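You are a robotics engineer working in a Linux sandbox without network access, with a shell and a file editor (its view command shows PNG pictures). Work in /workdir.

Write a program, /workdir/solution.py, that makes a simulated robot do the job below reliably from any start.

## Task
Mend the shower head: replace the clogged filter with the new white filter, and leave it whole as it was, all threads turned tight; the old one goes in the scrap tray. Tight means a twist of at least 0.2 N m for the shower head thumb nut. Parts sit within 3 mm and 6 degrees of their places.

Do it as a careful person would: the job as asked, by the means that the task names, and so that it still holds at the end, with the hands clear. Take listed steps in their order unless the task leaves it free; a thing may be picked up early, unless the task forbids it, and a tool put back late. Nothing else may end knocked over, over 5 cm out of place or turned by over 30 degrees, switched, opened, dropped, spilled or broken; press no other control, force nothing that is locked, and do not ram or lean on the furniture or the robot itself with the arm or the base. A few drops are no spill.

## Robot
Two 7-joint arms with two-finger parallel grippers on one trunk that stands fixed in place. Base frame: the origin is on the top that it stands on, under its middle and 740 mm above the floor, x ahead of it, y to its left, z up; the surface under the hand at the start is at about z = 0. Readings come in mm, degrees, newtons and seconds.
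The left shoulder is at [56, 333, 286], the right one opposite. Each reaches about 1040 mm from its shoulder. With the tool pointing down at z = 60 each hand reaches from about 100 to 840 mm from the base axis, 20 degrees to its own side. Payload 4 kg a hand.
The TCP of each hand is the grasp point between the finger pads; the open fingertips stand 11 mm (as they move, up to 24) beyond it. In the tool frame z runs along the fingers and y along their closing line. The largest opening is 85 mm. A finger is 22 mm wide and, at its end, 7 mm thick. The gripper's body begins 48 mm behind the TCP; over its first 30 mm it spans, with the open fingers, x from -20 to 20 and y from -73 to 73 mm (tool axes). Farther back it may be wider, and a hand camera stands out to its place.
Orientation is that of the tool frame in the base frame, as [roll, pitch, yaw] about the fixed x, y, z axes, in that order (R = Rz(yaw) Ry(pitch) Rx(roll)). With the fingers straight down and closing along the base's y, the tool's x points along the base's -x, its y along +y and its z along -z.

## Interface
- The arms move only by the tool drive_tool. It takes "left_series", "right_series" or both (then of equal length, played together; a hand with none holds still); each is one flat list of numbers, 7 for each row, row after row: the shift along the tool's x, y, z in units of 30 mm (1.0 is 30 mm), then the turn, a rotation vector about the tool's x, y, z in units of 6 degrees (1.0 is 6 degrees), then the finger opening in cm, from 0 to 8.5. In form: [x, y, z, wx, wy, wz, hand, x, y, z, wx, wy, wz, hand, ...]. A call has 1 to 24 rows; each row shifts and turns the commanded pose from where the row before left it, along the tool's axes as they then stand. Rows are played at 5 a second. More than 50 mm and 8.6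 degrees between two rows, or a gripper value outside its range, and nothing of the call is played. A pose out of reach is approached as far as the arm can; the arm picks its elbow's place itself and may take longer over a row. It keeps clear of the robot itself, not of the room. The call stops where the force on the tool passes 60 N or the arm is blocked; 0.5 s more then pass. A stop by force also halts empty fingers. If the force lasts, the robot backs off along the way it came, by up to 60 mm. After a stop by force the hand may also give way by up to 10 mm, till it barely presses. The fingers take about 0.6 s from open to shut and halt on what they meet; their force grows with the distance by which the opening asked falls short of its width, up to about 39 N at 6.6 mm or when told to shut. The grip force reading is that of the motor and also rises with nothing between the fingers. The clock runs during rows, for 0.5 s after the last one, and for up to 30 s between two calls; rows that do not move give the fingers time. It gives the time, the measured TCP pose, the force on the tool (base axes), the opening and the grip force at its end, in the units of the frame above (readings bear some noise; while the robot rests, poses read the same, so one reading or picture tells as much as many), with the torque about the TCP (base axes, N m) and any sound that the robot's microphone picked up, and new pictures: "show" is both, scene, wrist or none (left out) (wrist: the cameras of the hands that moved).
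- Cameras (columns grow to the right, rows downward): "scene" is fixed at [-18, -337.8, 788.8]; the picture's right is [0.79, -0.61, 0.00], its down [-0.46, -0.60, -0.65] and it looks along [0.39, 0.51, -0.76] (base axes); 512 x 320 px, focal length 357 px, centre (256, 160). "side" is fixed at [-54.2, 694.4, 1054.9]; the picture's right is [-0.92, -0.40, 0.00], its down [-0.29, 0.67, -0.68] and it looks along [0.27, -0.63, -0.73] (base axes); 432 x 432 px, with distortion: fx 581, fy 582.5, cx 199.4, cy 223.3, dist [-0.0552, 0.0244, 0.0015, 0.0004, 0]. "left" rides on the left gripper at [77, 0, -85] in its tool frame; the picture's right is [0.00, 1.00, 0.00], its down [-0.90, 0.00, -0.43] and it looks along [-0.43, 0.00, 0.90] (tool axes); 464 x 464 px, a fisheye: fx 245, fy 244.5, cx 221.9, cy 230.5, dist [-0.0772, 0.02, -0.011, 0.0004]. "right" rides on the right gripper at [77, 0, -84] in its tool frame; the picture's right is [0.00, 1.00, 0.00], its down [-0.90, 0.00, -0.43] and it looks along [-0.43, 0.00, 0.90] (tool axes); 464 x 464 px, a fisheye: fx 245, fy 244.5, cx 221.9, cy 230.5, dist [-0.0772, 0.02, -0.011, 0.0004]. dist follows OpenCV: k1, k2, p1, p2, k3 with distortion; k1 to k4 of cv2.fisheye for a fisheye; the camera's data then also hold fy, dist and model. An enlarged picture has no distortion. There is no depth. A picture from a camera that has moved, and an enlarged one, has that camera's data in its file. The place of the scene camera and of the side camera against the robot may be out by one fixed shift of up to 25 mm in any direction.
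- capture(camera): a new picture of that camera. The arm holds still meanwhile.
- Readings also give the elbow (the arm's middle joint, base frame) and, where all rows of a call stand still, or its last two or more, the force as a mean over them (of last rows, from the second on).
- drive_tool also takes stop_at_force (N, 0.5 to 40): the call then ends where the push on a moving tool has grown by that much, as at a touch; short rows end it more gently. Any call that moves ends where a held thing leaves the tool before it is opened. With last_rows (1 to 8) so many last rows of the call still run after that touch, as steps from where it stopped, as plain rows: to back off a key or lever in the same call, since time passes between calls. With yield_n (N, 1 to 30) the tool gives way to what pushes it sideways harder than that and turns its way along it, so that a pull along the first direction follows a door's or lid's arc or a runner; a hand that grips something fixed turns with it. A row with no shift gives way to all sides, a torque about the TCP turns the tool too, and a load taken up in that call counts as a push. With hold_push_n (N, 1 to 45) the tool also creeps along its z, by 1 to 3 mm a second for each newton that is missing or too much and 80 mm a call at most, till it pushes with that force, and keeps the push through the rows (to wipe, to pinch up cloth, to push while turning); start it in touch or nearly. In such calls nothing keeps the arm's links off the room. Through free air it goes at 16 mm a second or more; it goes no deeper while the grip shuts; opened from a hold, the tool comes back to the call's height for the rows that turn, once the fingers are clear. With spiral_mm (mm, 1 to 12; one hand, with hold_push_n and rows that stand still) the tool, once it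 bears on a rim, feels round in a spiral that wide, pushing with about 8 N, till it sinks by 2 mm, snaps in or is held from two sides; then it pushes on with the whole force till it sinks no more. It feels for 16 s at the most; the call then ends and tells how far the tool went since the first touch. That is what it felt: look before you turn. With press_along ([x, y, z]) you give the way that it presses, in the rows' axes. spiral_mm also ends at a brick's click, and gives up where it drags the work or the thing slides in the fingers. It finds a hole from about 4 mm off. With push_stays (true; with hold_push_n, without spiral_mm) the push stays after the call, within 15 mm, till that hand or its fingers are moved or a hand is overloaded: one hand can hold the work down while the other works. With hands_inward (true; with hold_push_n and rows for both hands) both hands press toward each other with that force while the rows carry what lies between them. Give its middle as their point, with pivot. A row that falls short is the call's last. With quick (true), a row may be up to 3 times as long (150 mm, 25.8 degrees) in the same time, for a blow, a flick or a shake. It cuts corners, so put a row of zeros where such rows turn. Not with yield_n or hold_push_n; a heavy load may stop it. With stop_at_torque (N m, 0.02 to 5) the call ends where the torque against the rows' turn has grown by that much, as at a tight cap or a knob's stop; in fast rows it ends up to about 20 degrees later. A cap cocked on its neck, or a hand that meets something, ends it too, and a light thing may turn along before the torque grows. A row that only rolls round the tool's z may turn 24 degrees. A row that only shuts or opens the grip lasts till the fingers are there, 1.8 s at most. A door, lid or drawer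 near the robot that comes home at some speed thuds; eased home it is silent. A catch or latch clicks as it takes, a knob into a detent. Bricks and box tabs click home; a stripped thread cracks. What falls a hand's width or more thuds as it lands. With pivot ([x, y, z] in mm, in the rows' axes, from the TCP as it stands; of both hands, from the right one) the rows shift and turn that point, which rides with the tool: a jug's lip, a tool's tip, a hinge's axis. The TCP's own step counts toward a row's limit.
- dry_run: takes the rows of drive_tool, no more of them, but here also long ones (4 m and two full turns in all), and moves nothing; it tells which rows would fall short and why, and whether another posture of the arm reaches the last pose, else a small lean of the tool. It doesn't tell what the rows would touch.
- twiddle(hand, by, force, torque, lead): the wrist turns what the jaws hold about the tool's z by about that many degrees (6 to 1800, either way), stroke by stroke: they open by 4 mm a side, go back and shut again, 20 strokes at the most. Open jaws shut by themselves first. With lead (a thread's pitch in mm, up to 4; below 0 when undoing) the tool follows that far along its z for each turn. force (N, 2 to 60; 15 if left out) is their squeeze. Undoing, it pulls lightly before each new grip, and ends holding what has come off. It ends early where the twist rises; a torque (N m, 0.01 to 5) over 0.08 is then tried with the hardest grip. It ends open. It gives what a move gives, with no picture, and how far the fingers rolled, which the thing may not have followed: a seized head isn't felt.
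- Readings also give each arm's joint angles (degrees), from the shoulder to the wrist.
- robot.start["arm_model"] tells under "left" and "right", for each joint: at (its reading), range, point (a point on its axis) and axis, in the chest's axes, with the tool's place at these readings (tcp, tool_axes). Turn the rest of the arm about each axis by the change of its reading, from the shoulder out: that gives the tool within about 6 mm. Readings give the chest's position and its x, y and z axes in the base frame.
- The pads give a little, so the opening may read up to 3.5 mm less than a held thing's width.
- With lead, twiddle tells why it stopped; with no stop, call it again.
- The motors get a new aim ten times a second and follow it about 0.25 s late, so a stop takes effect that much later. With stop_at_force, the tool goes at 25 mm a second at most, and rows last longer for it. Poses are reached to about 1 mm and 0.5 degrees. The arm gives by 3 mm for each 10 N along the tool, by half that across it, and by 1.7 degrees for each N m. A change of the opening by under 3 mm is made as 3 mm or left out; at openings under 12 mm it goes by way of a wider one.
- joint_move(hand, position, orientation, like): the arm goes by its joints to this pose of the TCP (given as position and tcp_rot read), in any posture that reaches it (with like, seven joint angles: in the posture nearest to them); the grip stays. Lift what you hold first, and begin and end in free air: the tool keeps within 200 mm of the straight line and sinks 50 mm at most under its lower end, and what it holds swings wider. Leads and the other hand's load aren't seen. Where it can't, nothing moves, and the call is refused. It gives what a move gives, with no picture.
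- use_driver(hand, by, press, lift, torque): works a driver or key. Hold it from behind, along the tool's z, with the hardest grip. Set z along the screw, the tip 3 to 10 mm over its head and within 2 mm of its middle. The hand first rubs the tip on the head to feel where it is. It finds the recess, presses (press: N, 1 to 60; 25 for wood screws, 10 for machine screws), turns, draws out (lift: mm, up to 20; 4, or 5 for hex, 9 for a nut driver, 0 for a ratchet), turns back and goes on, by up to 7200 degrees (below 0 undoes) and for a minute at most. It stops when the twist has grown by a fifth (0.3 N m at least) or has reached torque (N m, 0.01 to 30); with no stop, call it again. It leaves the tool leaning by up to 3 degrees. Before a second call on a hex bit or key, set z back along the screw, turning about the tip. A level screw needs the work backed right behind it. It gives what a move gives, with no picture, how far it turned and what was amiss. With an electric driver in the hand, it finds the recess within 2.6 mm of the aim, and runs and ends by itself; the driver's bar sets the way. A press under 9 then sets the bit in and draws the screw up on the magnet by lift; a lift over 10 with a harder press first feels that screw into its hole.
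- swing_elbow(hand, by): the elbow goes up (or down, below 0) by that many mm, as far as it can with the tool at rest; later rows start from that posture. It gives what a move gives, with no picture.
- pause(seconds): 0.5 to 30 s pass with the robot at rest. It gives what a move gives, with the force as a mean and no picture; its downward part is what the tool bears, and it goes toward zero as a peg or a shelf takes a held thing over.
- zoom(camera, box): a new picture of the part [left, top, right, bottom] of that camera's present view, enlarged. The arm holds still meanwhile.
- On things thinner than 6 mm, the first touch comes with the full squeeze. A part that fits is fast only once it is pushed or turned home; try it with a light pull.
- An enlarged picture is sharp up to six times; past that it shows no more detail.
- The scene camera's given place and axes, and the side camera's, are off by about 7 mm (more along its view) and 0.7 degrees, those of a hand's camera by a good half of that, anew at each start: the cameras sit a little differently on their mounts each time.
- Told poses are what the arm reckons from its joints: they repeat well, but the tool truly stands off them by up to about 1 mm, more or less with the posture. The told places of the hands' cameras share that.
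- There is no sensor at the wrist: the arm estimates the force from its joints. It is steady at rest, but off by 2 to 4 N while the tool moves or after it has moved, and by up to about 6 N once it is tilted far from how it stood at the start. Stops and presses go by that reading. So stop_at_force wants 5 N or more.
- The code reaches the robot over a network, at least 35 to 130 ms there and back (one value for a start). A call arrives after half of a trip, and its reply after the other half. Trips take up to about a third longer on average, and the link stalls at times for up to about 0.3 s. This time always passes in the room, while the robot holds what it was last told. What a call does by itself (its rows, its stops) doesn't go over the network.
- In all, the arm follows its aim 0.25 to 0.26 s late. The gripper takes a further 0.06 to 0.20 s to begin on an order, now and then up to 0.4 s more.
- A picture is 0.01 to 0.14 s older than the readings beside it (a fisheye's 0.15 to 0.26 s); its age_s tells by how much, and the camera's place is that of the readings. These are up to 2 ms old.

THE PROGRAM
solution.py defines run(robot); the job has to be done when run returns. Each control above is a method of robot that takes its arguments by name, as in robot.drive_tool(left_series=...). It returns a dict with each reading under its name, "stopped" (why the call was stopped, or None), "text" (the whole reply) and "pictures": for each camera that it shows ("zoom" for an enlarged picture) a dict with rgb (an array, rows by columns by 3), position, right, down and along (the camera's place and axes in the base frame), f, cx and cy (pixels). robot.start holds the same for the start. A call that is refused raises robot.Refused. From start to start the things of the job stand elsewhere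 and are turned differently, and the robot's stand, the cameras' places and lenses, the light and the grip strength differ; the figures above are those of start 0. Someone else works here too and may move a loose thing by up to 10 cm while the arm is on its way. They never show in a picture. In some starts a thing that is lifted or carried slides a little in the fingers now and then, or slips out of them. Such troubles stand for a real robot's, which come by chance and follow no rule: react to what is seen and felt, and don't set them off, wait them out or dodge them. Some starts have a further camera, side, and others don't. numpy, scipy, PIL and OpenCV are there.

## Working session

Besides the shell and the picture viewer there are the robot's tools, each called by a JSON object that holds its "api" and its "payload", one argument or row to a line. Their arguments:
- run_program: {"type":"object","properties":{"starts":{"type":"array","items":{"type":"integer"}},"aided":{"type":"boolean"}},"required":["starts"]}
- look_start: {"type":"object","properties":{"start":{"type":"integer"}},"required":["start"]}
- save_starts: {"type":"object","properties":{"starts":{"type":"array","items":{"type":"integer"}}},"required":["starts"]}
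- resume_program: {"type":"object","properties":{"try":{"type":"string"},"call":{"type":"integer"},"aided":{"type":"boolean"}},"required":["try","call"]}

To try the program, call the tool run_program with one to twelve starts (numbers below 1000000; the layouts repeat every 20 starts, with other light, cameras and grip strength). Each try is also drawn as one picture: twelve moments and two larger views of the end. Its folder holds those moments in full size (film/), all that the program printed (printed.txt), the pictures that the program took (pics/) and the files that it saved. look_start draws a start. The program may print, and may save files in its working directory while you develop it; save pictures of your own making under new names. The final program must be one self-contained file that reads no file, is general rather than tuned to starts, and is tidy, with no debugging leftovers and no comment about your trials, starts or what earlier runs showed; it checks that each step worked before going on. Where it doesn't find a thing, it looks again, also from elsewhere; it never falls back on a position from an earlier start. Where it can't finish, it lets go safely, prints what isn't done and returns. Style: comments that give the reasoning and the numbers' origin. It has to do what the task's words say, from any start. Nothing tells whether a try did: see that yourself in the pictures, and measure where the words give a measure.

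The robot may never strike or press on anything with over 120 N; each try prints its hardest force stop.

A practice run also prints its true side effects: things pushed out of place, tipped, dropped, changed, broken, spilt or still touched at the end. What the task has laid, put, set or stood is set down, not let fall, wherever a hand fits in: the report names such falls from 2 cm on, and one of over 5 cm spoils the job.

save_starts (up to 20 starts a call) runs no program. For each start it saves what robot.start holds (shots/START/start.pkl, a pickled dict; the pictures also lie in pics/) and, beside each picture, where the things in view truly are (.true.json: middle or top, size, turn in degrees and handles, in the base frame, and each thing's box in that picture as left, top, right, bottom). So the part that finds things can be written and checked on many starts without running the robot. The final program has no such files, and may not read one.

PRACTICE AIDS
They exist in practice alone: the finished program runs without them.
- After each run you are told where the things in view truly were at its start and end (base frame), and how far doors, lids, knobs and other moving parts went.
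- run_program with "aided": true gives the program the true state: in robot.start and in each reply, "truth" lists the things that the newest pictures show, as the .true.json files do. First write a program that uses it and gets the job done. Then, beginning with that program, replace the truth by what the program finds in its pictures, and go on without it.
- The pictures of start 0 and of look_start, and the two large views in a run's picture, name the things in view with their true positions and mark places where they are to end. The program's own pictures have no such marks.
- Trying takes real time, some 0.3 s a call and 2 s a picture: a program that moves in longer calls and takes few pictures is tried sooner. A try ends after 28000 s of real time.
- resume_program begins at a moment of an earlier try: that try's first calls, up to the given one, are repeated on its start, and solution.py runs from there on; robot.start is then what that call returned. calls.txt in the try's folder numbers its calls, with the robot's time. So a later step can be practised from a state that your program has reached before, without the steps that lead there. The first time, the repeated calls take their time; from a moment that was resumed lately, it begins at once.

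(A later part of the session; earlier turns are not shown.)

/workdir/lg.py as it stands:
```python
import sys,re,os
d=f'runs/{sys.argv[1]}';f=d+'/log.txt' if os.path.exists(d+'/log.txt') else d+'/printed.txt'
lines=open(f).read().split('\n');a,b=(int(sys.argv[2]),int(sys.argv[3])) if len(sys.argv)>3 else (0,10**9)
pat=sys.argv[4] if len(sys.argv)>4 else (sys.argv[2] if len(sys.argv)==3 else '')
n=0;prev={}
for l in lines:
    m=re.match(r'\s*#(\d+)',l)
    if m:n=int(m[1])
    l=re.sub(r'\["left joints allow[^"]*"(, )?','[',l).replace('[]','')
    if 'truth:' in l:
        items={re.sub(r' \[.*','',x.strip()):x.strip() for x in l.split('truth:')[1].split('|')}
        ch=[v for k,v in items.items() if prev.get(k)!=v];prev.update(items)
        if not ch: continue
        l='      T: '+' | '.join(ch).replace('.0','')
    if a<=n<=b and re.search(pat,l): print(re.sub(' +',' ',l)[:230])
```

{"api": "run_program", "payload": {
  "starts": [2,4,6,7,8,10,11,12,13,14,15,16],
  "aided": true
}}

```text
start 2: the program ran to its end; ended at 871 s after 549 calls; force stops 0; side effects: none; picture: runs/011_start2/film.png
truly, at the start (base frame, mm): white filter middle [400.0, -111.0, 15.0], turned -39.0 degrees; spray face middle [330.0, 110.0, 81.0], turned -90.0 degrees; shower head thumb nut middle [330.0, 110.0, 108.0], turned -90.0 degrees; scrap tray top [310.0, -170.0, 13.0], turned -90.0 degrees; shower head body middle [330.0, 110.0, 61.0], turned -90.0 degrees; shower head parts board middle [360.0, 110.0, 13.0], turned -90.0 degrees; shower head leaflet middle [639.0, 123.0, 133.0], turned -91.0 degrees; scrap tray middle [310.0, -170.0, 20.0], turned -90.0 degrees
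truly, at the end (base frame, mm): white filter middle [330.0, 110.0, 67.0], turned -40.0 degrees; spray face middle [329.0, 110.0, 81.0], turned -92.0 degrees; shower head thumb nut middle [330.0, 110.0, 108.0], turned 153.0 degrees; clogged filter middle [311.0, -170.0, 19.0], turned -83.0 degrees; scrap tray top [310.0, -170.0, 13.0], turned -90.0 degrees; shower head body middle [330.0, 110.0, 61.0], turned -94.0 degrees; shower head parts board middle [360.0, 110.0, 13.0], turned -90.0 degrees; scrap tray middle [310.0, -170.0, 20.0], turned -90.0 degrees; shower head leaflet middle [639.0, 123.0, 133.0], turned -91.0 degrees
#415 Trying the thumb nut again: the hand did not get there
#549 Done: the white filter is in, the nut is tight and the clogged filter is in the tray.

start 4: the program ran to its end; ended at 715 s after 557 calls; force stops 0; side effects: none; picture: runs/011_start4/film.png
truly, at the start (base frame, mm): white filter middle [468.0, -30.0, 15.0], turned 45.0 degrees; spray face middle [330.0, 160.0, 81.0], turned -90.0 degrees; shower head thumb nut middle [330.0, 160.0, 108.0], turned -90.0 degrees; scrap tray top [310.0, -120.0, 13.0], turned -90.0 degrees; shower head leaflet middle [644.0, 193.0, 133.0], turned -89.0 degrees; scrap tray middle [310.0, -120.0, 20.0], turned -90.0 degrees; shower head body middle [330.0, 160.0, 61.0], turned -90.0 degrees; shower head parts board middle [360.0, 160.0, 13.0], turned -90.0 degrees
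truly, at the end (base frame, mm): white filter middle [330.0, 159.0, 67.0], turned 102.0 degrees; flow limiter middle [331.0, 160.0, 79.0], turned -89.0 degrees; swirl wheel middle [331.0, 160.0, 90.0], turned -89.0 degrees; spray face middle [368.0, 221.0, 37.0], turned -121.0 degrees; shower head thumb nut middle [399.0, 280.0, 16.0], turned -98.0 degrees; clogged filter middle [311.0, -120.0, 19.0], turned -89.0 degrees; scrap tray top [310.0, -120.0, 13.0], turned -90.0 degrees; shower head body middle [330.0, 160.0, 61.0], turned -91.0 degrees; shower head parts board middle [360.0, 160.0, 13.0], turned -90.0 degrees; shower head leaflet middle [644.0, 193.0, 133.0], turned -89.0 degrees; scrap tray middle [310.0, -120.0, 20.0], turned -90.0 degrees
#201 Trying the white filter again: it has been moved
#335 Trying the spray face again: stopped in row 8 (left hand): the held thing left the tool; the commanded pose is now the measured one
#379 Trying the spray face again: the spray face is not to be seen
#423 Trying the spray face again: the spray face is not to be seen
#467 Trying the spray face again: the spray face is not to be seen
#511 Trying the spray face again: the spray face is not to be seen
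#555 Stopped: the spray face is not to be seen
#557 Not done: put on the spray face; screw the thumb nut tight; check the head and the tray

start 6: the program ran to its end; ended at 1076 s after 645 calls; force stops 0; side effects: none; picture: runs/011_start6/film.png
truly, at the start (base frame, mm): white filter middle [329.0, -7.0, 15.0], turned -12.0 degrees; spray face middle [330.0, 160.0, 81.0], turned -90.0 degrees; shower head thumb nut middle [330.0, 160.0, 108.0], turned -90.0 degrees; scrap tray top [310.0, -120.0, 13.0], turned -90.0 degrees; shower head body middle [330.0, 160.0, 61.0], turned -90.0 degrees; scrap tray middle [310.0, -120.0, 20.0], turned -90.0 degrees; shower head parts board middle [360.0, 160.0, 13.0], turned -90.0 degrees; shower head leaflet middle [643.0, 146.0, 133.0], turned -90.0 degrees
truly, at the end (base frame, mm): white filter middle [330.0, 160.0, 67.0], turned 47.0 degrees; spray face middle [330.0, 160.0, 81.0], turned -93.0 degrees; shower head thumb nut middle [330.0, 161.0, 108.0], turned -146.0 degrees; clogged filter middle [313.0, -119.0, 19.0], turned -88.0 degrees; scrap tray top [310.0, -120.0, 13.0], turned -90.0 degrees; shower head body middle [330.0, 160.0, 61.0], turned -94.0 degrees; shower head parts board middle [360.0, 160.0, 13.0], turned -90.0 degrees; scrap tray middle [310.0, -120.0, 20.0], turned -90.0 degrees; shower head leaflet middle [643.0, 146.0, 133.0], turned -90.0 degrees
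#489 Trying the thumb nut again: it does not get tight
#645 Done: the white filter is in, the nut is tight and the clogged filter is in the tray.

start 7: the program ran to its end; ended at 661 s after 449 calls; force stops 0; side effects: none; picture: runs/011_start7/film.png
truly, at the start (base frame, mm): white filter middle [415.0, -55.0, 15.0], turned -5.0 degrees; spray face middle [330.0, 160.0, 81.0], turned -90.0 degrees; shower head thumb nut middle [330.0, 160.0, 108.0], turned -90.0 degrees; scrap tray top [310.0, -120.0, 13.0], turned -90.0 degrees; shower head body middle [330.0, 160.0, 61.0], turned -90.0 degrees; scrap tray middle [310.0, -120.0, 20.0], turned -90.0 degrees; shower head parts board middle [360.0, 160.0, 13.0], turned -90.0 degrees; shower head leaflet middle [647.0, 213.0, 133.0], turned -90.0 degrees
truly, at the end (base frame, mm): white filter middle [330.0, 160.0, 67.0], turned -5.0 degrees; spray face middle [330.0, 160.0, 81.0], turned -84.0 degrees; shower head thumb nut middle [330.0, 160.0, 108.0], turned 45.0 degrees; clogged filter middle [311.0, -119.0, 19.0], turned -88.0 degrees; scrap tray top [310.0, -120.0, 13.0], turned -90.0 degrees; shower head body middle [330.0, 160.0, 61.0], turned -93.0 degrees; shower head parts board middle [360.0, 160.0, 13.0], turned -90.0 degrees; scrap tray middle [310.0, -120.0, 20.0], turned -90.0 degrees; shower head leaflet middle [647.0, 213.0, 133.0], turned -90.0 degrees
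#210 Trying the white filter again: it has been moved
#449 Done: the white filter is in, the nut is tight and the clogged filter is in the tray.

start 8: the program ran to its end; ended at 693 s after 470 calls; force stops 0; side effects: none; picture: runs/011_start8/film.png
truly, at the start (base frame, mm): white filter middle [421.0, -9.0, 15.0], turned 148.0 degrees; spray face middle [330.0, 160.0, 81.0], turned -90.0 degrees; shower head thumb nut middle [330.0, 160.0, 108.0], turned -90.0 degrees; scrap tray top [310.0, -120.0, 13.0], turned -90.0 degrees; scrap tray middle [310.0, -120.0, 20.0], turned -90.0 degrees; shower head body middle [330.0, 160.0, 61.0], turned -90.0 degrees; shower head parts board middle [360.0, 160.0, 13.0], turned -90.0 degrees; shower head leaflet middle [637.0, 160.0, 133.0], turned -90.0 degrees
truly, at the end (base frame, mm): white filter middle [330.0, 160.0, 67.0], turned 146.0 degrees; spray face middle [330.0, 160.0, 81.0], turned -80.0 degrees; shower head thumb nut middle [330.0, 160.0, 108.0], turned 18.0 degrees; clogged filter middle [311.0, -119.0, 19.0], turned -88.0 degrees; scrap tray top [310.0, -120.0, 13.0], turned -90.0 degrees; shower head body middle [330.0, 160.0, 61.0], turned -93.0 degrees; shower head parts board middle [360.0, 160.0, 13.0], turned -90.0 degrees; scrap tray middle [310.0, -120.0, 20.0], turned -90.0 degrees; shower head leaflet middle [637.0, 160.0, 133.0], turned -90.0 degrees
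#470 Done: the white filter is in, the nut is tight and the clogged filter is in the tray.

start 10: the program ran to its end; ended at 767 s after 486 calls; force stops 0; side effects: none; picture: runs/011_start10/film.png
truly, at the start (base frame, mm): white filter middle [450.0, 42.0, 15.0], turned -34.0 degrees; spray face middle [330.0, 210.0, 81.0], turned -90.0 degrees; shower head thumb nut middle [330.0, 210.0, 108.0], turned -90.0 degrees; scrap tray top [310.0, -70.0, 13.0], turned -90.0 degrees; scrap tray middle [310.0, -70.0, 20.0], turned -90.0 degrees; shower head leaflet middle [637.0, 210.0, 133.0], turned -90.0 degrees; shower head body middle [330.0, 210.0, 61.0], turned -90.0 degrees; shower head parts board middle [360.0, 210.0, 13.0], turned -90.0 degrees
truly, at the end (base frame, mm): white filter middle [330.0, 210.0, 67.0], turned -33.0 degrees; spray face middle [330.0, 210.0, 81.0], turned -86.0 degrees; shower head thumb nut middle [330.0, 210.0, 108.0], turned -163.0 degrees; clogged filter middle [313.0, -69.0, 19.0], turned -87.0 degrees; scrap tray top [310.0, -70.0, 13.0], turned -90.0 degrees; shower head body middle [330.0, 210.0, 61.0], turned -93.0 degrees; shower head parts board middle [360.0, 210.0, 13.0], turned -90.0 degrees; scrap tray middle [310.0, -70.0, 20.0], turned -90.0 degrees; shower head leaflet middle [637.0, 210.0, 133.0], turned -90.0 degrees
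#486 Done: the white filter is in, the nut is tight and the clogged filter is in the tray.

start 11: the program ran to its end; ended at 632 s after 436 calls; force stops 0; side effects: none; picture: runs/011_start11/film.png
truly, at the start (base frame, mm): white filter middle [416.0, -36.0, 15.0], turned -64.0 degrees; spray face middle [330.0, 110.0, 81.0], turned -90.0 degrees; shower head thumb nut middle [330.0, 110.0, 108.0], turned -90.0 degrees; scrap tray top [310.0, -170.0, 13.0], turned -90.0 degrees; scrap tray middle [310.0, -170.0, 20.0], turned -90.0 degrees; shower head leaflet middle [637.0, 110.0, 133.0], turned -90.0 degrees; shower head body middle [330.0, 110.0, 61.0], turned -90.0 degrees; shower head parts board middle [360.0, 110.0, 13.0], turned -90.0 degrees
truly, at the end (base frame, mm): white filter middle [330.0, 110.0, 67.0], turned -65.0 degrees; spray face middle [330.0, 111.0, 81.0], turned -87.0 degrees; shower head thumb nut middle [330.0, 110.0, 108.0], turned -163.0 degrees; clogged filter middle [309.0, -170.0, 19.0], turned -89.0 degrees; scrap tray top [310.0, -170.0, 13.0], turned -90.0 degrees; shower head body middle [330.0, 110.0, 61.0], turned -93.0 degrees; shower head parts board middle [360.0, 110.0, 13.0], turned -90.0 degrees; scrap tray middle [310.0, -170.0, 20.0], turned -90.0 degrees; shower head leaflet middle [637.0, 110.0, 133.0], turned -90.0 degrees
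#436 Done: the white filter is in, the nut is tight and the clogged filter is in the tray.

start 12: the program ran to its end; ended at 128 s after 75 calls; force stops 3, the hardest at 96 N; side effects: sh body was pushed out of place; sh face is still touched; sh nut is still touched; picture: runs/011_start12/film.png
truly, at the start (base frame, mm): white filter middle [401.0, -64.0, 15.0], turned -36.0 degrees; spray face middle [330.0, 160.0, 81.0], turned -90.0 degrees; shower head thumb nut middle [330.0, 160.0, 108.0], turned -90.0 degrees; scrap tray top [310.0, -120.0, 13.0], turned -90.0 degrees; shower head body middle [330.0, 160.0, 61.0], turned -90.0 degrees; shower head leaflet middle [646.0, 135.0, 133.0], turned -89.0 degrees; shower head parts board middle [360.0, 160.0, 13.0], turned -90.0 degrees; scrap tray middle [310.0, -120.0, 20.0], turned -90.0 degrees
truly, at the end (base frame, mm): white filter middle [401.0, -64.0, 15.0], turned -36.0 degrees; spray face middle [402.0, 274.0, 81.0], turned -180.0 degrees; shower head thumb nut middle [403.0, 275.0, 114.0], turned 68.0 degrees; scrap tray top [310.0, -120.0, 13.0], turned -90.0 degrees; shower head body middle [402.0, 274.0, 61.0], turned -177.0 degrees; shower head parts board middle [360.0, 160.0, 13.0], turned -90.0 degrees; shower head leaflet middle [646.0, 135.0, 133.0], turned -89.0 degrees; scrap tray middle [310.0, -120.0, 20.0], turned -90.0 degrees
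#71 Trying the thumb nut again: stopped in row 4 (left hand): the force on the tool passed its limit at 60 N (the readings are from after the stop); the commanded pose is now the measured one
#73 Stopped: stopped in row 5 (left hand): the force on the tool passed its limit at 86 N (the readings are from after the stop); the commanded pose is now the measured one
#75 The hand could not be freed: stopped in row 5 (left hand): the force on the tool passed its limit at 96 N (the readings are from after the stop); the commanded pose is now the measured one
#75 Not done: take off the thumb nut; take off the spray face; take off the swirl wheel; take off the flow limiter; lay the clogged filter in the scrap tray; put on the white filter; put on the flow limiter; put on the swirl wheel; put on the spray face; screw the thumb nut tight; check the head and the tray

start 13: the program ran to its end; ended at 603 s after 415 calls; force stops 0; side effects: none; picture: runs/011_start13/film.png
truly, at the start (base frame, mm): white filter middle [338.0, -10.0, 15.0], turned 123.0 degrees; spray face middle [330.0, 160.0, 81.0], turned -90.0 degrees; shower head thumb nut middle [330.0, 160.0, 108.0], turned -90.0 degrees; scrap tray top [310.0, -120.0, 13.0], turned -90.0 degrees; scrap tray middle [310.0, -120.0, 20.0], turned -90.0 degrees; shower head body middle [330.0, 160.0, 61.0], turned -90.0 degrees; shower head parts board middle [360.0, 160.0, 13.0], turned -90.0 degrees; shower head leaflet middle [642.0, 122.0, 133.0], turned -89.0 degrees
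truly, at the end (base frame, mm): white filter middle [330.0, 159.0, 67.0], turned 63.0 degrees; spray face middle [330.0, 160.0, 81.0], turned -93.0 degrees; shower head thumb nut middle [330.0, 160.0, 108.0], turned -129.0 degrees; clogged filter middle [312.0, -121.0, 19.0], turned -88.0 degrees; scrap tray top [310.0, -120.0, 13.0], turned -90.0 degrees; shower head body middle [330.0, 160.0, 61.0], turned -93.0 degrees; shower head parts board middle [360.0, 160.0, 13.0], turned -90.0 degrees; scrap tray middle [310.0, -120.0, 20.0], turned -90.0 degrees; shower head leaflet middle [642.0, 122.0, 133.0], turned -89.0 degrees
#415 Done: the white filter is in, the nut is tight and the clogged filter is in the tray.

start 14: the program ran to its end; ended at 826 s after 545 calls; force stops 2, the hardest at 98 N; side effects: sh body was pushed out of place; sh face is still touched; sh nut is still touched; picture: runs/011_start14/film.png
truly, at the start (base frame, mm): white filter middle [307.0, -82.0, 15.0], turned -26.0 degrees; spray face middle [280.0, 110.0, 81.0], turned -90.0 degrees; shower head thumb nut middle [280.0, 110.0, 108.0], turned -90.0 degrees; scrap tray top [260.0, -170.0, 13.0], turned -90.0 degrees; shower head leaflet middle [594.0, 145.0, 133.0], turned -91.0 degrees; shower head body middle [280.0, 110.0, 61.0], turned -90.0 degrees; shower head parts board middle [310.0, 110.0, 13.0], turned -90.0 degrees; scrap tray middle [260.0, -170.0, 20.0], turned -90.0 degrees
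truly, at the end (base frame, mm): white filter middle [369.0, 198.0, 67.0], turned -19.0 degrees; flow limiter middle [368.0, 199.0, 79.0], turned -178.0 degrees; swirl wheel middle [369.0, 199.0, 90.0], turned -177.0 degrees; spray face middle [369.0, 199.0, 81.0], turned 177.0 degrees; shower head thumb nut middle [370.0, 199.0, 114.0], turned 23.0 degrees; clogged filter middle [260.0, -171.0, 19.0], turned -87.0 degrees; scrap tray top [260.0, -170.0, 13.0], turned -90.0 degrees; shower head body middle [368.0, 199.0, 61.0], turned -175.0 degrees; shower head parts board middle [310.0, 110.0, 13.0], turned -90.0 degrees; shower head leaflet middle [594.0, 145.0, 133.0], turned -91.0 degrees; scrap tray middle [260.0, -170.0, 20.0], turned -90.0 degrees
#486 Trying the thumb nut again: it does not get tight
#541 Trying the thumb nut again: it does not go onto the stud
#543 Stopped: stopped in row 5 (left hand): the force on the tool passed its limit at 74 N (the readings are from after the stop); the commanded pose is now the measured one
#545 The hand could not be freed: stopped in row 5 (left hand): the force on the tool passed its limit at 98 N (the readings are from after the stop); the commanded pose is now the measured one
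#545 Not done: screw the thumb nut tight; check the head and the tray

start 15: the program ran to its end; ended at 861 s after 558 calls; force stops 0; side effects: none; picture: runs/011_start15/film.png
truly, at the start (base frame, mm): white filter middle [403.0, -73.0, 15.0], turned -73.0 degrees; spray face middle [330.0, 110.0, 81.0], turned -90.0 degrees; shower head thumb nut middle [330.0, 110.0, 108.0], turned -90.0 degrees; scrap tray top [310.0, -170.0, 13.0], turned -90.0 degrees; scrap tray middle [310.0, -170.0, 20.0], turned -90.0 degrees; shower head body middle [330.0, 110.0, 61.0], turned -90.0 degrees; shower head leaflet middle [637.0, 110.0, 133.0], turned -90.0 degrees; shower head parts board middle [360.0, 110.0, 13.0], turned -90.0 degrees
truly, at the end (base frame, mm): white filter middle [331.0, 110.0, 67.0], turned -73.0 degrees; spray face middle [330.0, 110.0, 81.0], turned -88.0 degrees; shower head thumb nut middle [330.0, 110.0, 108.0], turned 153.0 degrees; clogged filter middle [311.0, -170.0, 19.0], turned -87.0 degrees; scrap tray top [310.0, -170.0, 13.0], turned -90.0 degrees; shower head body middle [330.0, 110.0, 61.0], turned -93.0 degrees; shower head parts board middle [360.0, 110.0, 13.0], turned -90.0 degrees; scrap tray middle [310.0, -170.0, 20.0], turned -90.0 degrees; shower head leaflet middle [637.0, 110.0, 133.0], turned -90.0 degrees
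#419 Trying the thumb nut again: the hand did not get there
#558 Done: the white filter is in, the nut is tight and the clogged filter is in the tray.

start 16: the program ran to its end; ended at 637 s after 453 calls; force stops 0; side effects: none; picture: runs/011_start16/film.png
truly, at the start (base frame, mm): white filter middle [465.0, 0.0, 15.0], turned 61.0 degrees; spray face middle [330.0, 160.0, 81.0], turned -90.0 degrees; shower head thumb nut middle [330.0, 160.0, 108.0], turned -90.0 degrees; scrap tray top [310.0, -120.0, 13.0], turned -90.0 degrees; scrap tray middle [310.0, -120.0, 20.0], turned -90.0 degrees; shower head body middle [330.0, 160.0, 61.0], turned -90.0 degrees; shower head leaflet middle [637.0, 160.0, 133.0], turned -90.0 degrees; shower head parts board middle [360.0, 160.0, 13.0], turned -90.0 degrees
truly, at the end (base frame, mm): white filter middle [330.0, 161.0, 67.0], turned 62.0 degrees; spray face middle [330.0, 161.0, 81.0], turned -87.0 degrees; shower head thumb nut middle [330.0, 161.0, 108.0], turned 38.0 degrees; clogged filter middle [310.0, -120.0, 19.0], turned -78.0 degrees; scrap tray top [310.0, -120.0, 13.0], turned -90.0 degrees; shower head body middle [330.0, 161.0, 61.0], turned -94.0 degrees; shower head parts board middle [360.0, 160.0, 13.0], turned -90.0 degrees; scrap tray middle [310.0, -120.0, 20.0], turned -90.0 degrees; shower head leaflet middle [637.0, 160.0, 133.0], turned -90.0 degrees
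#453 Done: the white filter is in, the nut is tight and the clogged filter is in the tray.
```

```bash
cd /workdir; python3 lg.py 011_start12 52 76 | cut -c1-210
```

```text
 #52 t87 draw_off>unscrew at [329.7, 159.6, 129.2] aim [330.2 159.6 130.2] yaw 90 w 24.8 g 46 F [1.0, -0.9, 2.1] Mz -0.12 
 T: spray face [330, 159] z[61, 102] tilt1 | thumb nut [330, 159] z[105, 119] tilt1
 fit[16] thumb nut [330.14 158.4 118.47 0.53 0.09] sup 0.85
 #54 t92 unscrew>take_nut at [330.2, 159.5, 130.5] aim [330.2 159.6 130.4] yaw -150 w 35.6 g 0 F [-0.7, -0.9, 0.6] Mz 0.00 
 #55 t93 take_nut>shut_on at [330.2, 159.6, 130.5] aim [330.2 159.6 130.4] yaw -150 w 26.6 g 47 F [-0.5, -0.3, 1.1] Mz 0.02 
 #56 t96 draw_off>unscrew at [329.8, 159.5, 130.5] aim [330.2 159.6 131.2] yaw 90 w 25.2 g 47 F [1.9, 1.5, 1.7] Mz 0.02 
 T: spray face [330, 159] z[61, 101] tilt1 | thumb nut [330, 159] z[105, 120] tilt1 | body [330, 159] z[9, 112] tilt1
 fit[17] thumb nut [329.91 158.11 119.11 0.58 -0.19] sup 0.86
 #58 t101 unscrew>take_nut at [330.1, 159.5, 131.3] aim [330.2 159.6 131.1] yaw -150 w 35.6 g 0 F [-0.4, -1.1, 2.3] Mz -0.03 
 #59 t102 take_nut>shut_on at [330.1, 159.5, 131.3] aim [330.2 159.6 131.1] yaw -150 w 26.3 g 47 F [-0.5, -0.9, 2.7] Mz -0.08 
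 #60 t105 draw_off>unscrew at [329.7, 159.3, 131.5] aim [330.2 159.6 131.9] yaw 90 w 25.2 g 46 F [-0.7, -0.4, 2.2] Mz -0.07 
 T: spray face [330, 159] z[61, 102] tilt1 | thumb nut [330, 158] z[106, 121] tilt1 | body [330, 159] z[9, 113] tilt1
 fit[18] thumb nut [329.78 157.5 120.12 0.68 -0.18] sup 0.87
 #62 t110 unscrew>take_nut at [330.1, 159.8, 131.8] aim [330.2 159.6 132.1] yaw -150 w 36.0 g 0 F [-0.4, -3.1, 2.1] Mz 0.00 
 #63 t111 take_nut>shut_on at [330.0, 159.8, 131.8] aim [330.2 159.6 132.1] yaw -150 w 26.3 g 47 F [-0.4, -3.0, 2.4] Mz -0.03 
 #64 t115 draw_off>unscrew at [329.6, 159.5, 132.3] aim [330.2 159.6 132.9] yaw 90 w 24.8 g 46 F [-1.4, -1.0, -0.4] Mz -0.25 
 T: thumb nut [330, 158] z[107, 121] tilt1
 fit[19] thumb nut [330.11 158.06 121.05 0.6 -0.14] sup 0.85
 #66 t116 draw_off>unscrew at [329.7, 159.2, 137.4] aim [330.2 159.6 138.9] yaw 90 w 24.8 g 46 F [-0.4, -2.1, -2.8] Mz 0.02 
 T: spray face [330, 159] z[66, 107] tilt1 | thumb nut [330, 158] z[112, 127] tilt1 | body [330, 159] z[14, 118] tilt1
 fit[20] spray face [330.6 158.75 103.12 -0.02 0.69] sup 0.47
 #68 t117 fetch>draw_off at [329.9, 159.6, 145.9] aim [330. 159.4 145.3] yaw 90 w 24.8 g 46 F [1.5, -1.7, -3.7] Mz -0.17 
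 T: spray face [331, 159] z[75, 115] tilt1 | thumb nut [330, 159] z[121, 135] tilt1 | body [330, 159] z[23, 126] tilt1
 fit[21] thumb nut [330.08 158.03 134.53 -0.12 -0.28] sup 0.83
 #70 t120 set_down>travel at [401.8, 276.1, 170.7] aim [401.6 275.2 170. ] yaw 0 w 24.8 g 46 F [0.4, 0.2, -2.4] Mz 0.10 q [ 30 16 27 118 -9 48 2]
 #71 t122 park>set_down at [405.0, 275.9, 124.9] aim [401.7 275.6 79.4] yaw 0 w 24.8 g 46 F [-2.6, 1.9, 3.8] Mz -0.07 STOP stopped in row 4 (left hand): the force on the tool passed its limit at 60 N (the readi
Trying the thumb nut again: stopped in row 4 (left hand): the force on the tool passed its limit at 60 N (the readings are from after the stop); the commanded pose is now the measured one
 #72 t123 set_down>travel at [402.2, 275.5, 169.7] aim [401.6 275.2 170. ] yaw 0 w 24.8 g 46 F [0.5, -0.1, -3.2] Mz 0.08 ['stops so far: 1, the hardest at 60 N'] q [ 30 16 26 118 -9 48 1]
 #73 t124 let_go>set_down at [404.2, 274.4, 124.9] aim [401.9 275.4 79.4] yaw 0 w 24.8 g 46 F [-1.6, 0.2, 4.8] Mz -0.12 STOP stopped in row 5 (left hand): the force on the tool passed its limit at 86 N (the rea
Stopped: stopped in row 5 (left hand): the force on the tool passed its limit at 86 N (the readings are from after the stop); the commanded pose is now the measured one
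 #74 t126 set_down>travel at [401.6, 275.1, 169.4] aim [401.6 275.2 170. ] yaw 0 w 24.8 g 45 F [1.1, -0.6, -1.6] Mz 0.03 ['stops so far: 2, the hardest at 86 N'] q [ 29 16 25 118 -9 48 1]
 #75 t128 let_go>set_down at [403.7, 275.1, 125.2] aim [401.6 275.2 79.4] yaw 0 w 24.8 g 46 F [-0.6, -1.1, -2.8] Mz -0.07 STOP stopped in row 5 (left hand): the force on the tool passed its limit at 96 N (the r
The hand could not be freed: stopped in row 5 (left hand): the force on the tool passed its limit at 96 N (the readings are from after the stop); the commanded pose is now the measured one
Not done: take off the thumb nut; take off the spray face; take off the swirl wheel; take off the flow limiter; lay the clogged filter in the scrap tray; put on the white filter; put on the flow limiter; put on
```

```bash
cd /workdir && python3 lg.py 011_start14 400 541 | grep -v "take_nut" | cut -c1-190 | sed -e 's/aim \[[^]]*\]//' | head -150
```

```text
 #401 t521 bring>fasten at [280.1, 110.7, 129.9]  yaw -150 w 26.7 g 44 F [-0.1, 1.0, -0.1] Mz -0.07 
 T: white filter [281, 111] z[61, 73] tilt0 | swirl wheel [280, 111] z[84, 95] tilt0 | spray face [280, 111] z[61, 101] tilt0 | thumb nut [280, 111] z[104, 118] tilt0 | body [280, 111] z[9, 
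 fit[92] thumb nut [280.75 111.28 118.37 -0.12 -0.22] sup 0.89
 #405 t530 bring>fasten at [280.6, 110.8, 129.7]  yaw -150 w 26.7 g 44 F [0.7, -0.6, 0.8] Mz 0.04 
 T: white filter [281, 111] z[61, 74] tilt1 | flow limiter [281, 110] z[73, 84] tilt1 | swirl wheel [280, 111] z[84, 96] tilt1 | spray face [280, 111] z[61, 102] tilt1 | thumb nut [281, 111]
 fit[93] thumb nut [281.54 111.52 117.53 0.12 0.08] sup 0.90
 #409 t539 bring>fasten at [281.4, 110.3, 128.9]  yaw -150 w 24.9 g 41 F [1.1, 2.4, 3.1] Mz -0.03 
 T: white filter [282, 111] z[61, 74] tilt1 | flow limiter [281, 110] z[73, 85] tilt1 | swirl wheel [281, 110] z[84, 96] tilt1 | spray face [281, 110] z[61, 102] tilt1 | thumb nut [282, 111]
 fit[94] thumb nut [282.08 110.92 116.76 -0.4 0.66] sup 0.87
 #413 t550 bring>fasten at [280.6, 110.7, 128.2]  yaw -150 w 26.4 g 44 F [0.2, 0.7, 1.8] Mz 0.22 STOP stopped in row 11 (left hand): the torque grew by the amount aske
 T: white filter [281, 111] z[61, 73] tilt1 | flow limiter [281, 110] z[73, 84] tilt1 | swirl wheel [281, 110] z[84, 95] tilt1 | thumb nut [281, 111] z[102, 116] tilt1 | body [281, 111] z[9,
 fit[95] thumb nut [281.28 111.04 115.89 -0.32 0.28] sup 0.90
 #417 t574 fasten>tighten at [280.5, 110.4, 127.2]  yaw -174 w 39.9 g 0 F [0.5, 0.3, 1.2] Mz -0.04 STOP the twist at the wrist rose to the torque asked for ['fingers r
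 #420 t581 tighten>bears_twist at [280.7, 110.6, 126.8]  yaw 21 w 26.7 g 43 F [2.0, -0.3, 0.2] Mz 0.27 
 #421 t582 tighten>bears_twist at [280.8, 110.4, 126.7]  yaw 19 w 26.7 g 44 F [0.7, -0.5, 0.6] Mz 0.27 
 #422 t583 tighten>bears_twist at [280.8, 110.4, 126.7]  yaw 17 w 26.4 g 43 F [0.2, 0.3, 0.4] Mz 0.22 
 #423 t584 tighten>bears_twist at [280.9, 110.3, 126.8]  yaw 15 w 26.4 g 44 F [-0.8, -0.9, -1.3] Mz 0.10 
 #424 t585 tighten>bears_twist at [280.4, 110.2, 126.8]  yaw 13 w 26.1 g 44 F [1.6, -0.2, 0.2] Mz 0.02 
 #425 t586 tighten>bears_twist at [280.4, 110.0, 126.8]  yaw 11 w 26.1 g 43 F [0.3, -0.1, 0.6] Mz -0.03 
 #426 t588 tighten>bears_twist at [280.5, 110.1, 126.8]  yaw 11 w 36.3 g 0 F [0.2, 0.0, 0.7] Mz 0.00 
 #429 t603 fasten>tighten at [280.6, 110.3, 127.2]  yaw 3 w 39.9 g 0 F [1.5, 1.9, 0.9] Mz 0.12 STOP the twist at the wrist rose to the torque asked for ['fingers rolle
 #432 t608 tighten>bears_twist at [280.4, 110.7, 127.7]  yaw 21 w 26.7 g 44 F [1.0, -0.3, 2.0] Mz 0.16 
 #433 t609 tighten>bears_twist at [280.5, 110.7, 127.7]  yaw 19 w 26.7 g 44 F [0.9, -0.4, 1.1] Mz 0.16 
 #434 t610 tighten>bears_twist at [280.5, 110.7, 127.6]  yaw 17 w 26.7 g 44 F [1.8, 0.3, 1.5] Mz 0.12 
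 #435 t611 tighten>bears_twist at [280.6, 110.7, 127.7]  yaw 15 w 26.4 g 44 F [1.3, 0.8, 0.3] Mz 0.09 
 #436 t612 tighten>bears_twist at [280.2, 110.6, 127.7]  yaw 13 w 26.4 g 43 F [1.7, 0.7, 0.4] Mz -0.08 
 #437 t613 tighten>bears_twist at [280.2, 110.6, 127.7]  yaw 11 w 26.1 g 44 F [1.5, 0.7, 0.9] Mz -0.16 
 #438 t615 tighten>bears_twist at [280.2, 110.6, 127.6]  yaw 11 w 36.0 g 0 F [1.4, 0.9, 1.0] Mz -0.17 
 #441 t630 fasten>tighten at [280.1, 110.6, 127.0]  yaw 1 w 39.9 g 0 F [1.1, -0.4, 1.9] Mz 0.02 STOP the twist at the wrist rose to the torque asked for ['fingers roll
 #444 t635 tighten>bears_twist at [280.5, 110.6, 127.6]  yaw 22 w 26.7 g 44 F [0.9, 0.9, 0.5] Mz 0.14 
 #445 t636 tighten>bears_twist at [280.7, 110.8, 127.6]  yaw 20 w 26.7 g 44 F [0.9, 1.1, -0.1] Mz 0.17 
 #446 t637 tighten>bears_twist at [281.1, 110.9, 127.8]  yaw 18 w 26.7 g 44 F [1.0, 0.5, 0.8] Mz 0.05 
 #447 t638 tighten>bears_twist at [280.8, 110.6, 127.8]  yaw 15 w 26.7 g 44 F [0.2, 0.2, 0.2] Mz 0.05 
 #448 t639 tighten>bears_twist at [280.7, 110.6, 127.8]  yaw 13 w 26.4 g 44 F [0.5, -0.2, 0.6] Mz -0.06 
 #449 t640 tighten>bears_twist at [280.8, 110.6, 127.7]  yaw 11 w 26.4 g 44 F [-0.1, -0.7, 0.0] Mz 0.02 
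 #450 t642 tighten>bears_twist at [280.8, 110.6, 127.7]  yaw 11 w 36.0 g 0 F [-0.1, -0.9, 0.0] Mz -0.03 
 #453 t658 fasten>tighten at [281.0, 110.6, 127.5]  yaw 0 w 39.9 g 0 F [-0.2, 1.2, 0.3] Mz 0.12 STOP the twist at the wrist rose to the torque asked for ['fingers roll
 #456 t662 tighten>bears_twist at [279.9, 110.7, 127.1]  yaw 21 w 26.7 g 43 F [0.6, -0.8, 2.1] Mz 0.38 
 #457 t663 tighten>bears_twist at [279.9, 110.7, 127.1]  yaw 19 w 26.7 g 43 F [1.3, 1.2, 1.7] Mz 0.35 
 #458 t664 tighten>bears_twist at [280.2, 110.7, 127.0]  yaw 17 w 26.7 g 44 F [1.3, 0.2, 0.4] Mz 0.27 
 #459 t665 tighten>bears_twist at [280.5, 110.7, 127.0]  yaw 15 w 26.7 g 44 F [-0.8, -0.1, 1.6] Mz 0.19 
 #460 t666 tighten>bears_twist at [280.4, 110.7, 126.9]  yaw 13 w 26.4 g 44 F [-0.9, 1.1, 0.7] Mz 0.13 
 #461 t668 tighten>bears_twist at [280.5, 110.7, 127.0]  yaw 11 w 26.4 g 44 F [-1.0, 0.6, 1.3] Mz 0.08 
 #462 t669 tighten>bears_twist at [280.5, 110.7, 126.9]  yaw 11 w 36.0 g 0 F [-1.3, 0.6, 1.3] Mz 0.02 
 #465 t684 fasten>tighten at [280.3, 110.1, 127.3]  yaw -0 w 39.9 g 0 F [-0.3, 1.5, 0.6] Mz 0.14 STOP the twist at the wrist rose to the torque asked for ['fingers rol
 #468 t689 tighten>bears_twist at [280.4, 110.7, 127.2]  yaw 22 w 26.7 g 44 F [0.8, 0.5, -0.2] Mz 0.38 
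 #469 t690 tighten>bears_twist at [280.7, 110.8, 127.3]  yaw 20 w 26.7 g 44 F [0.6, 0.0, 0.4] Mz 0.26 
 #470 t691 tighten>bears_twist at [280.6, 110.6, 127.3]  yaw 18 w 26.7 g 44 F [0.3, 0.7, 1.2] Mz 0.36 
 #471 t692 tighten>bears_twist at [281.0, 110.7, 127.3]  yaw 15 w 26.7 g 44 F [2.0, -0.2, 0.1] Mz 0.38 
 #472 t693 tighten>bears_twist at [280.4, 110.6, 127.3]  yaw 13 w 26.4 g 44 F [1.8, 0.3, -0.2] Mz 0.18 
 #473 t694 tighten>bears_twist at [280.2, 110.5, 127.3]  yaw 11 w 26.4 g 44 F [1.7, -0.3, -0.4] Mz 0.00 
 #474 t696 tighten>bears_twist at [280.2, 110.5, 127.2]  yaw 11 w 36.0 g 0 F [1.4, 0.0, -0.5] Mz -0.06 
 #477 t712 fasten>tighten at [280.6, 110.3, 127.7]  yaw -1 w 39.9 g 0 F [0.8, 0.4, 1.4] Mz -0.15 STOP the twist at the wrist rose to the torque asked for ['fingers rol
 #480 t716 tighten>bears_twist at [280.6, 110.5, 127.5]  yaw 22 w 26.7 g 43 F [1.8, 0.3, 1.1] Mz 0.41 
 #481 t717 tighten>bears_twist at [281.0, 110.6, 127.2]  yaw 20 w 26.7 g 44 F [2.1, 0.6, 0.6] Mz 0.36 
 #482 t718 tighten>bears_twist at [280.8, 110.5, 127.2]  yaw 18 w 26.7 g 44 F [1.7, 1.5, 0.5] Mz 0.23 
 #483 t720 tighten>bears_twist at [280.9, 110.4, 127.2]  yaw 15 w 26.7 g 44 F [1.6, 2.5, 1.9] Mz 0.16 
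 #484 t721 tighten>bears_twist at [280.8, 110.4, 127.2]  yaw 13 w 26.4 g 44 F [1.7, 1.1, 0.7] Mz 0.12 
 #485 t722 tighten>bears_twist at [280.6, 110.4, 127.2]  yaw 11 w 26.4 g 44 F [2.6, 1.2, 0.7] Mz -0.01 
 #486 t724 tighten>bears_twist at [280.6, 110.4, 127.2]  yaw 11 w 36.0 g 0 F [1.6, 1.6, 0.7] Mz -0.06 
Trying the thumb nut again: it does not get tight
 #487 t725 let_go>release at [280.6, 110.4, 127.2]  yaw 11 w 36.0 g 0 F [1.5, 1.6, 0.7] Mz -0.06 
 #488 t726 let_go>release at [280.3, 110.5, 170.2]  yaw 11 w 36.0 g 0 F [1.5, 1.5, 0.7] Mz 0.01 
 #489 t728 bring>take_posture at [280.2, 110.4, 330.1]  yaw 11 w 36.0 g 0 F [0.9, 1.6, -0.5] Mz -0.08 q [109 45 122 103 -38 101 3]
 #490 t734 bring>take_posture at [279.9, 50.8, 330.0]  yaw -0 w 36.0 g 0 F [-0.4, -1.8, 1.1] Mz 0.01 q [ 61 6 11 96 -1 78 -50]
 #491 t736 locate>travel at [280.5, 110.2, 169.9]  yaw 0 w 36.0 g 0 F [0.7, -0.2, 1.6] Mz -0.11 q [ 55 12 12 123 -3 46 -41]
 T: white filter [281, 110] z[61, 73] tilt0 | flow limiter [279, 110] z[73, 84] tilt0 | swirl wheel [280, 110] z[84, 95] tilt0 | spray face [280, 110] z[61, 101] tilt0 | thumb nut [280, 110]
 fit[96] thumb nut [280.48 110.96 115.44 -0.16 0.48] sup 0.92
 #493 t737 bring>fetch at [281.0, 110.8, 156.5]  yaw 0 w 45.3 g 0 F [-0.5, 0.8, 0.6] Mz 0.12 
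 fit[97] thumb nut [280.68 110.44 115.54 0.14 0.65] sup 0.94
 #495 t739 bring>fetch at [280.3, 110.1, 127.0]  yaw 0 w 45.3 g 0 F [-0.1, 1.3, 2.5] Mz 0.02 
 #496 t740 fetch>settle at [280.5, 109.9, 127.2]  yaw 0 w 45.3 g 0 F [0.3, 1.1, 1.1] Mz 0.12 
 #497 t741 fetch>settle at [280.7, 111.3, 126.9]  yaw 0 w 45.3 g 0 F [1.3, 0.7, 2.1] Mz 0.00 
 #498 t742 fetch>settle at [280.5, 110.1, 127.1]  yaw 0 w 45.3 g 0 F [0.8, 1.4, 1.7] Mz -0.03 
 #499 t744 fetch>shut_on at [280.6, 110.1, 127.0]  yaw 0 w 24.9 g 43 F [0.8, 1.3, 1.7] Mz -0.05 
 #500 t746 draw_off>unscrew at [280.4, 110.1, 127.2]  yaw 90 w 25.2 g 43 F [0.3, -0.5, 0.9] Mz 0.04 
 T: flow limiter [280, 110] z[73, 84] tilt0 | spray face [280, 109] z[61, 101] tilt0
 fit[98] thumb nut [280.82 110.32 115.25 -0.19 -0.15] sup 0.86
 #504 t755 draw_off>unscrew at [280.6, 110.2, 127.3]  yaw 90 w 24.9 g 43 F [0.1, -2.2, -1.7] Mz -0.02 
 T: white filter [281, 111] z[62, 74] tilt0 | flow limiter [280, 111] z[74, 85] tilt0 | swirl wheel [280, 111] z[85, 96] tilt0 | spray face [280, 110] z[62, 102] tilt0 | thumb nut [280, 111]
 fit[99] thumb nut [280.95 111.4 116.34 -0.83 0.29] sup 0.85
 #508 t765 draw_off>unscrew at [280.0, 110.4, 128.5]  yaw 90 w 25.2 g 44 F [0.5, 0.2, -0.6] Mz -0.10 
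 T: white filter [281, 111] z[61, 74] tilt1 | flow limiter [280, 111] z[73, 84] tilt1 | swirl wheel [280, 112] z[84, 96] tilt1 | spray face [280, 112] z[61, 102] tilt1 | thumb nut [280, 112]
 fit[100] thumb nut [280.5 112.31 116.96 -1.49 -0.15] sup 0.87
 #512 t774 draw_off>unscrew at [280.5, 109.7, 129.1]  yaw 90 w 24.9 g 43 F [1.7, 1.1, -0.3] Mz -0.02 
 T: white filter [281, 110] z[61, 73] tilt0 | flow limiter [280, 110] z[73, 84] tilt0 | swirl wheel [280, 110] z[84, 95] tilt0 | spray face [280, 110] z[61, 102] tilt0 | thumb nut [280, 110]
 fit[101] thumb nut [281.1 110.64 117.71 -0.25 0.29] sup 0.90
 #516 t783 draw_off>unscrew at [280.7, 109.8, 130.2]  yaw 90 w 25.2 g 44 F [2.6, -0.6, 1.8] Mz 0.10 
 T: flow limiter [281, 110] z[73, 84] tilt0 | swirl wheel [281, 110] z[84, 96] tilt0 | spray face [281, 110] z[61, 102] tilt0 | thumb nut [281, 110] z[104, 119] tilt1
 fit[102] thumb nut [281. 110.49 119.01 0.28 0.48] sup 0.87
 #520 t792 draw_off>unscrew at [280.1, 110.1, 131.3]  yaw 90 w 24.9 g 44 F [1.4, 1.5, 0.6] Mz 0.06 
 T: white filter [280, 110] z[61, 73] tilt0 | flow limiter [280, 110] z[73, 84] tilt0 | swirl wheel [280, 110] z[84, 95] tilt0 | spray face [280, 110] z[61, 101] tilt0 | thumb nut [280, 110]
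 fit[103] thumb nut [280.57 110.32 119.22 -0.17 -0.12] sup 0.91
 #524 t801 draw_off>unscrew at [280.7, 110.0, 131.9]  yaw 90 w 26.4 g 44 F [-0.4, -0.1, 1.1] Mz 0.10 
 T: white filter [281, 111] z[61, 73] tilt0 | flow limiter [280, 111] z[73, 84] tilt0 | swirl wheel [280, 111] z[84, 95] tilt0 | spray face [280, 111] z[61, 101] tilt0 | thumb nut [280, 111]
 fit[104] thumb nut [280.95 111.71 119.93 -0.74 -0.02] sup 0.88
 #528 t810 draw_off>unscrew at [281.0, 110.0, 132.8]  yaw 90 w 26.7 g 44 F [-0.7, -0.7, 0.1] Mz 0.17 
 T: white filter [281, 111] z[61, 73] tilt1 | flow limiter [281, 111] z[73, 84] tilt1 | swirl wheel [281, 112] z[84, 96] tilt1 | spray face [281, 112] z[61, 102] tilt1 | thumb nut [281, 111]
 fit[105] thumb nut [281.45 112.2 120.68 -0.99 0.44] sup 0.92
 #530 t812 draw_off>unscrew at [280.9, 110.3, 138.1]  yaw 90 w 26.7 g 44 F [1.1, -0.5, -3.4] Mz 0.15 
 T: white filter [281, 111] z[66, 79] tilt1 | flow limiter [281, 112] z[78, 90] tilt1 | swirl wheel [281, 112] z[89, 101] tilt1 | spray face [281, 112] z[66, 107] tilt1 | thumb nut [281, 112
 fit[106] spray face [281.1 111.9 103.1 -0.34 0.48] sup 0.33
 #532 t813 fetch>draw_off at [281.3, 110.7, 145.6]  yaw 90 w 26.7 g 44 F [-2.1, 0.3, -1.3] Mz 0.18 
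 T: white filter [281, 112] z[74, 87] tilt1 | flow limiter [281, 112] z[86, 98] tilt1 | swirl wheel [281, 112] z[97, 109] tilt1 | spray face [281, 112] z[73, 115] tilt1 | thumb nut [281, 112
 fit[107] thumb nut [281.51 112.9 134.03 -1.57 0.51] sup 0.93
 #534 t815 find_tip>travel at [245.4, 110.8, 170.3]  yaw 0 w 26.7 g 43 F [2.3, 0.4, -0.9] Mz 0.07 q [ 73 9 27 127 -5 45 -43]
 T: white filter [246, 110] z[98, 111] tilt1 | flow limiter [246, 111] z[111, 122] tilt1 | swirl wheel [246, 111] z[122, 133] tilt1 | spray face [246, 111] z[98, 140] tilt1 | thumb nut [247,
 fit[108] tip [281.53 114.22 112. -0. -0. ] sup 0.47
 #536 t817 find_tip>travel at [254.7, 109.7, 170.8]  yaw 0 w 26.7 g 44 F [0.1, -0.1, -2.4] Mz -0.06 q [ 72 10 27 126 -6 46 -41]
 T: white filter [256, 109] z[99, 112] tilt1 | flow limiter [255, 110] z[111, 123] tilt1 | swirl wheel [256, 110] z[122, 134] tilt1 | spray face [256, 110] z[99, 140] tilt1 | thumb nut [256,
 fit[109] tip [276.51 106.94 112. 0. -0. ] sup 0.12
 #538 t818 find_tip>travel at [235.7, 120.6, 169.8]  yaw -0 w 26.7 g 44 F [1.5, -0.9, -2.0] Mz -0.06 q [ 74 7 26 129 -4 45 -44]
 T: white filter [237, 120] z[98, 111] tilt1 | flow limiter [236, 121] z[110, 122] tilt1 | swirl wheel [237, 121] z[121, 133] tilt1 | spray face [237, 120] z[98, 139] tilt1 | thumb nut [237,
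 fit[110] tip [283.55 108.81 112. -0. -0. ] sup 0.35
 #540 t819 find_tip>travel at [244.7, 100.2, 170.1]  yaw -0 w 26.7 g 44 F [0.8, 0.6, -1.9] Mz 0.11 q [ 73 10 26 126 -6 46 -43]
 T: white filter [245, 100] z[98, 111] tilt1 | flow limiter [245, 100] z[110, 122] tilt1 | swirl wheel [246, 100] z[121, 133] tilt1 | spray face [245, 100] z[98, 139] tilt1 | thumb nut [246,
 fit[111] tip [278.31 113.39 112. 0. -0. ] sup 0.41
Trying the thumb nut again: it does not go onto the stud
```

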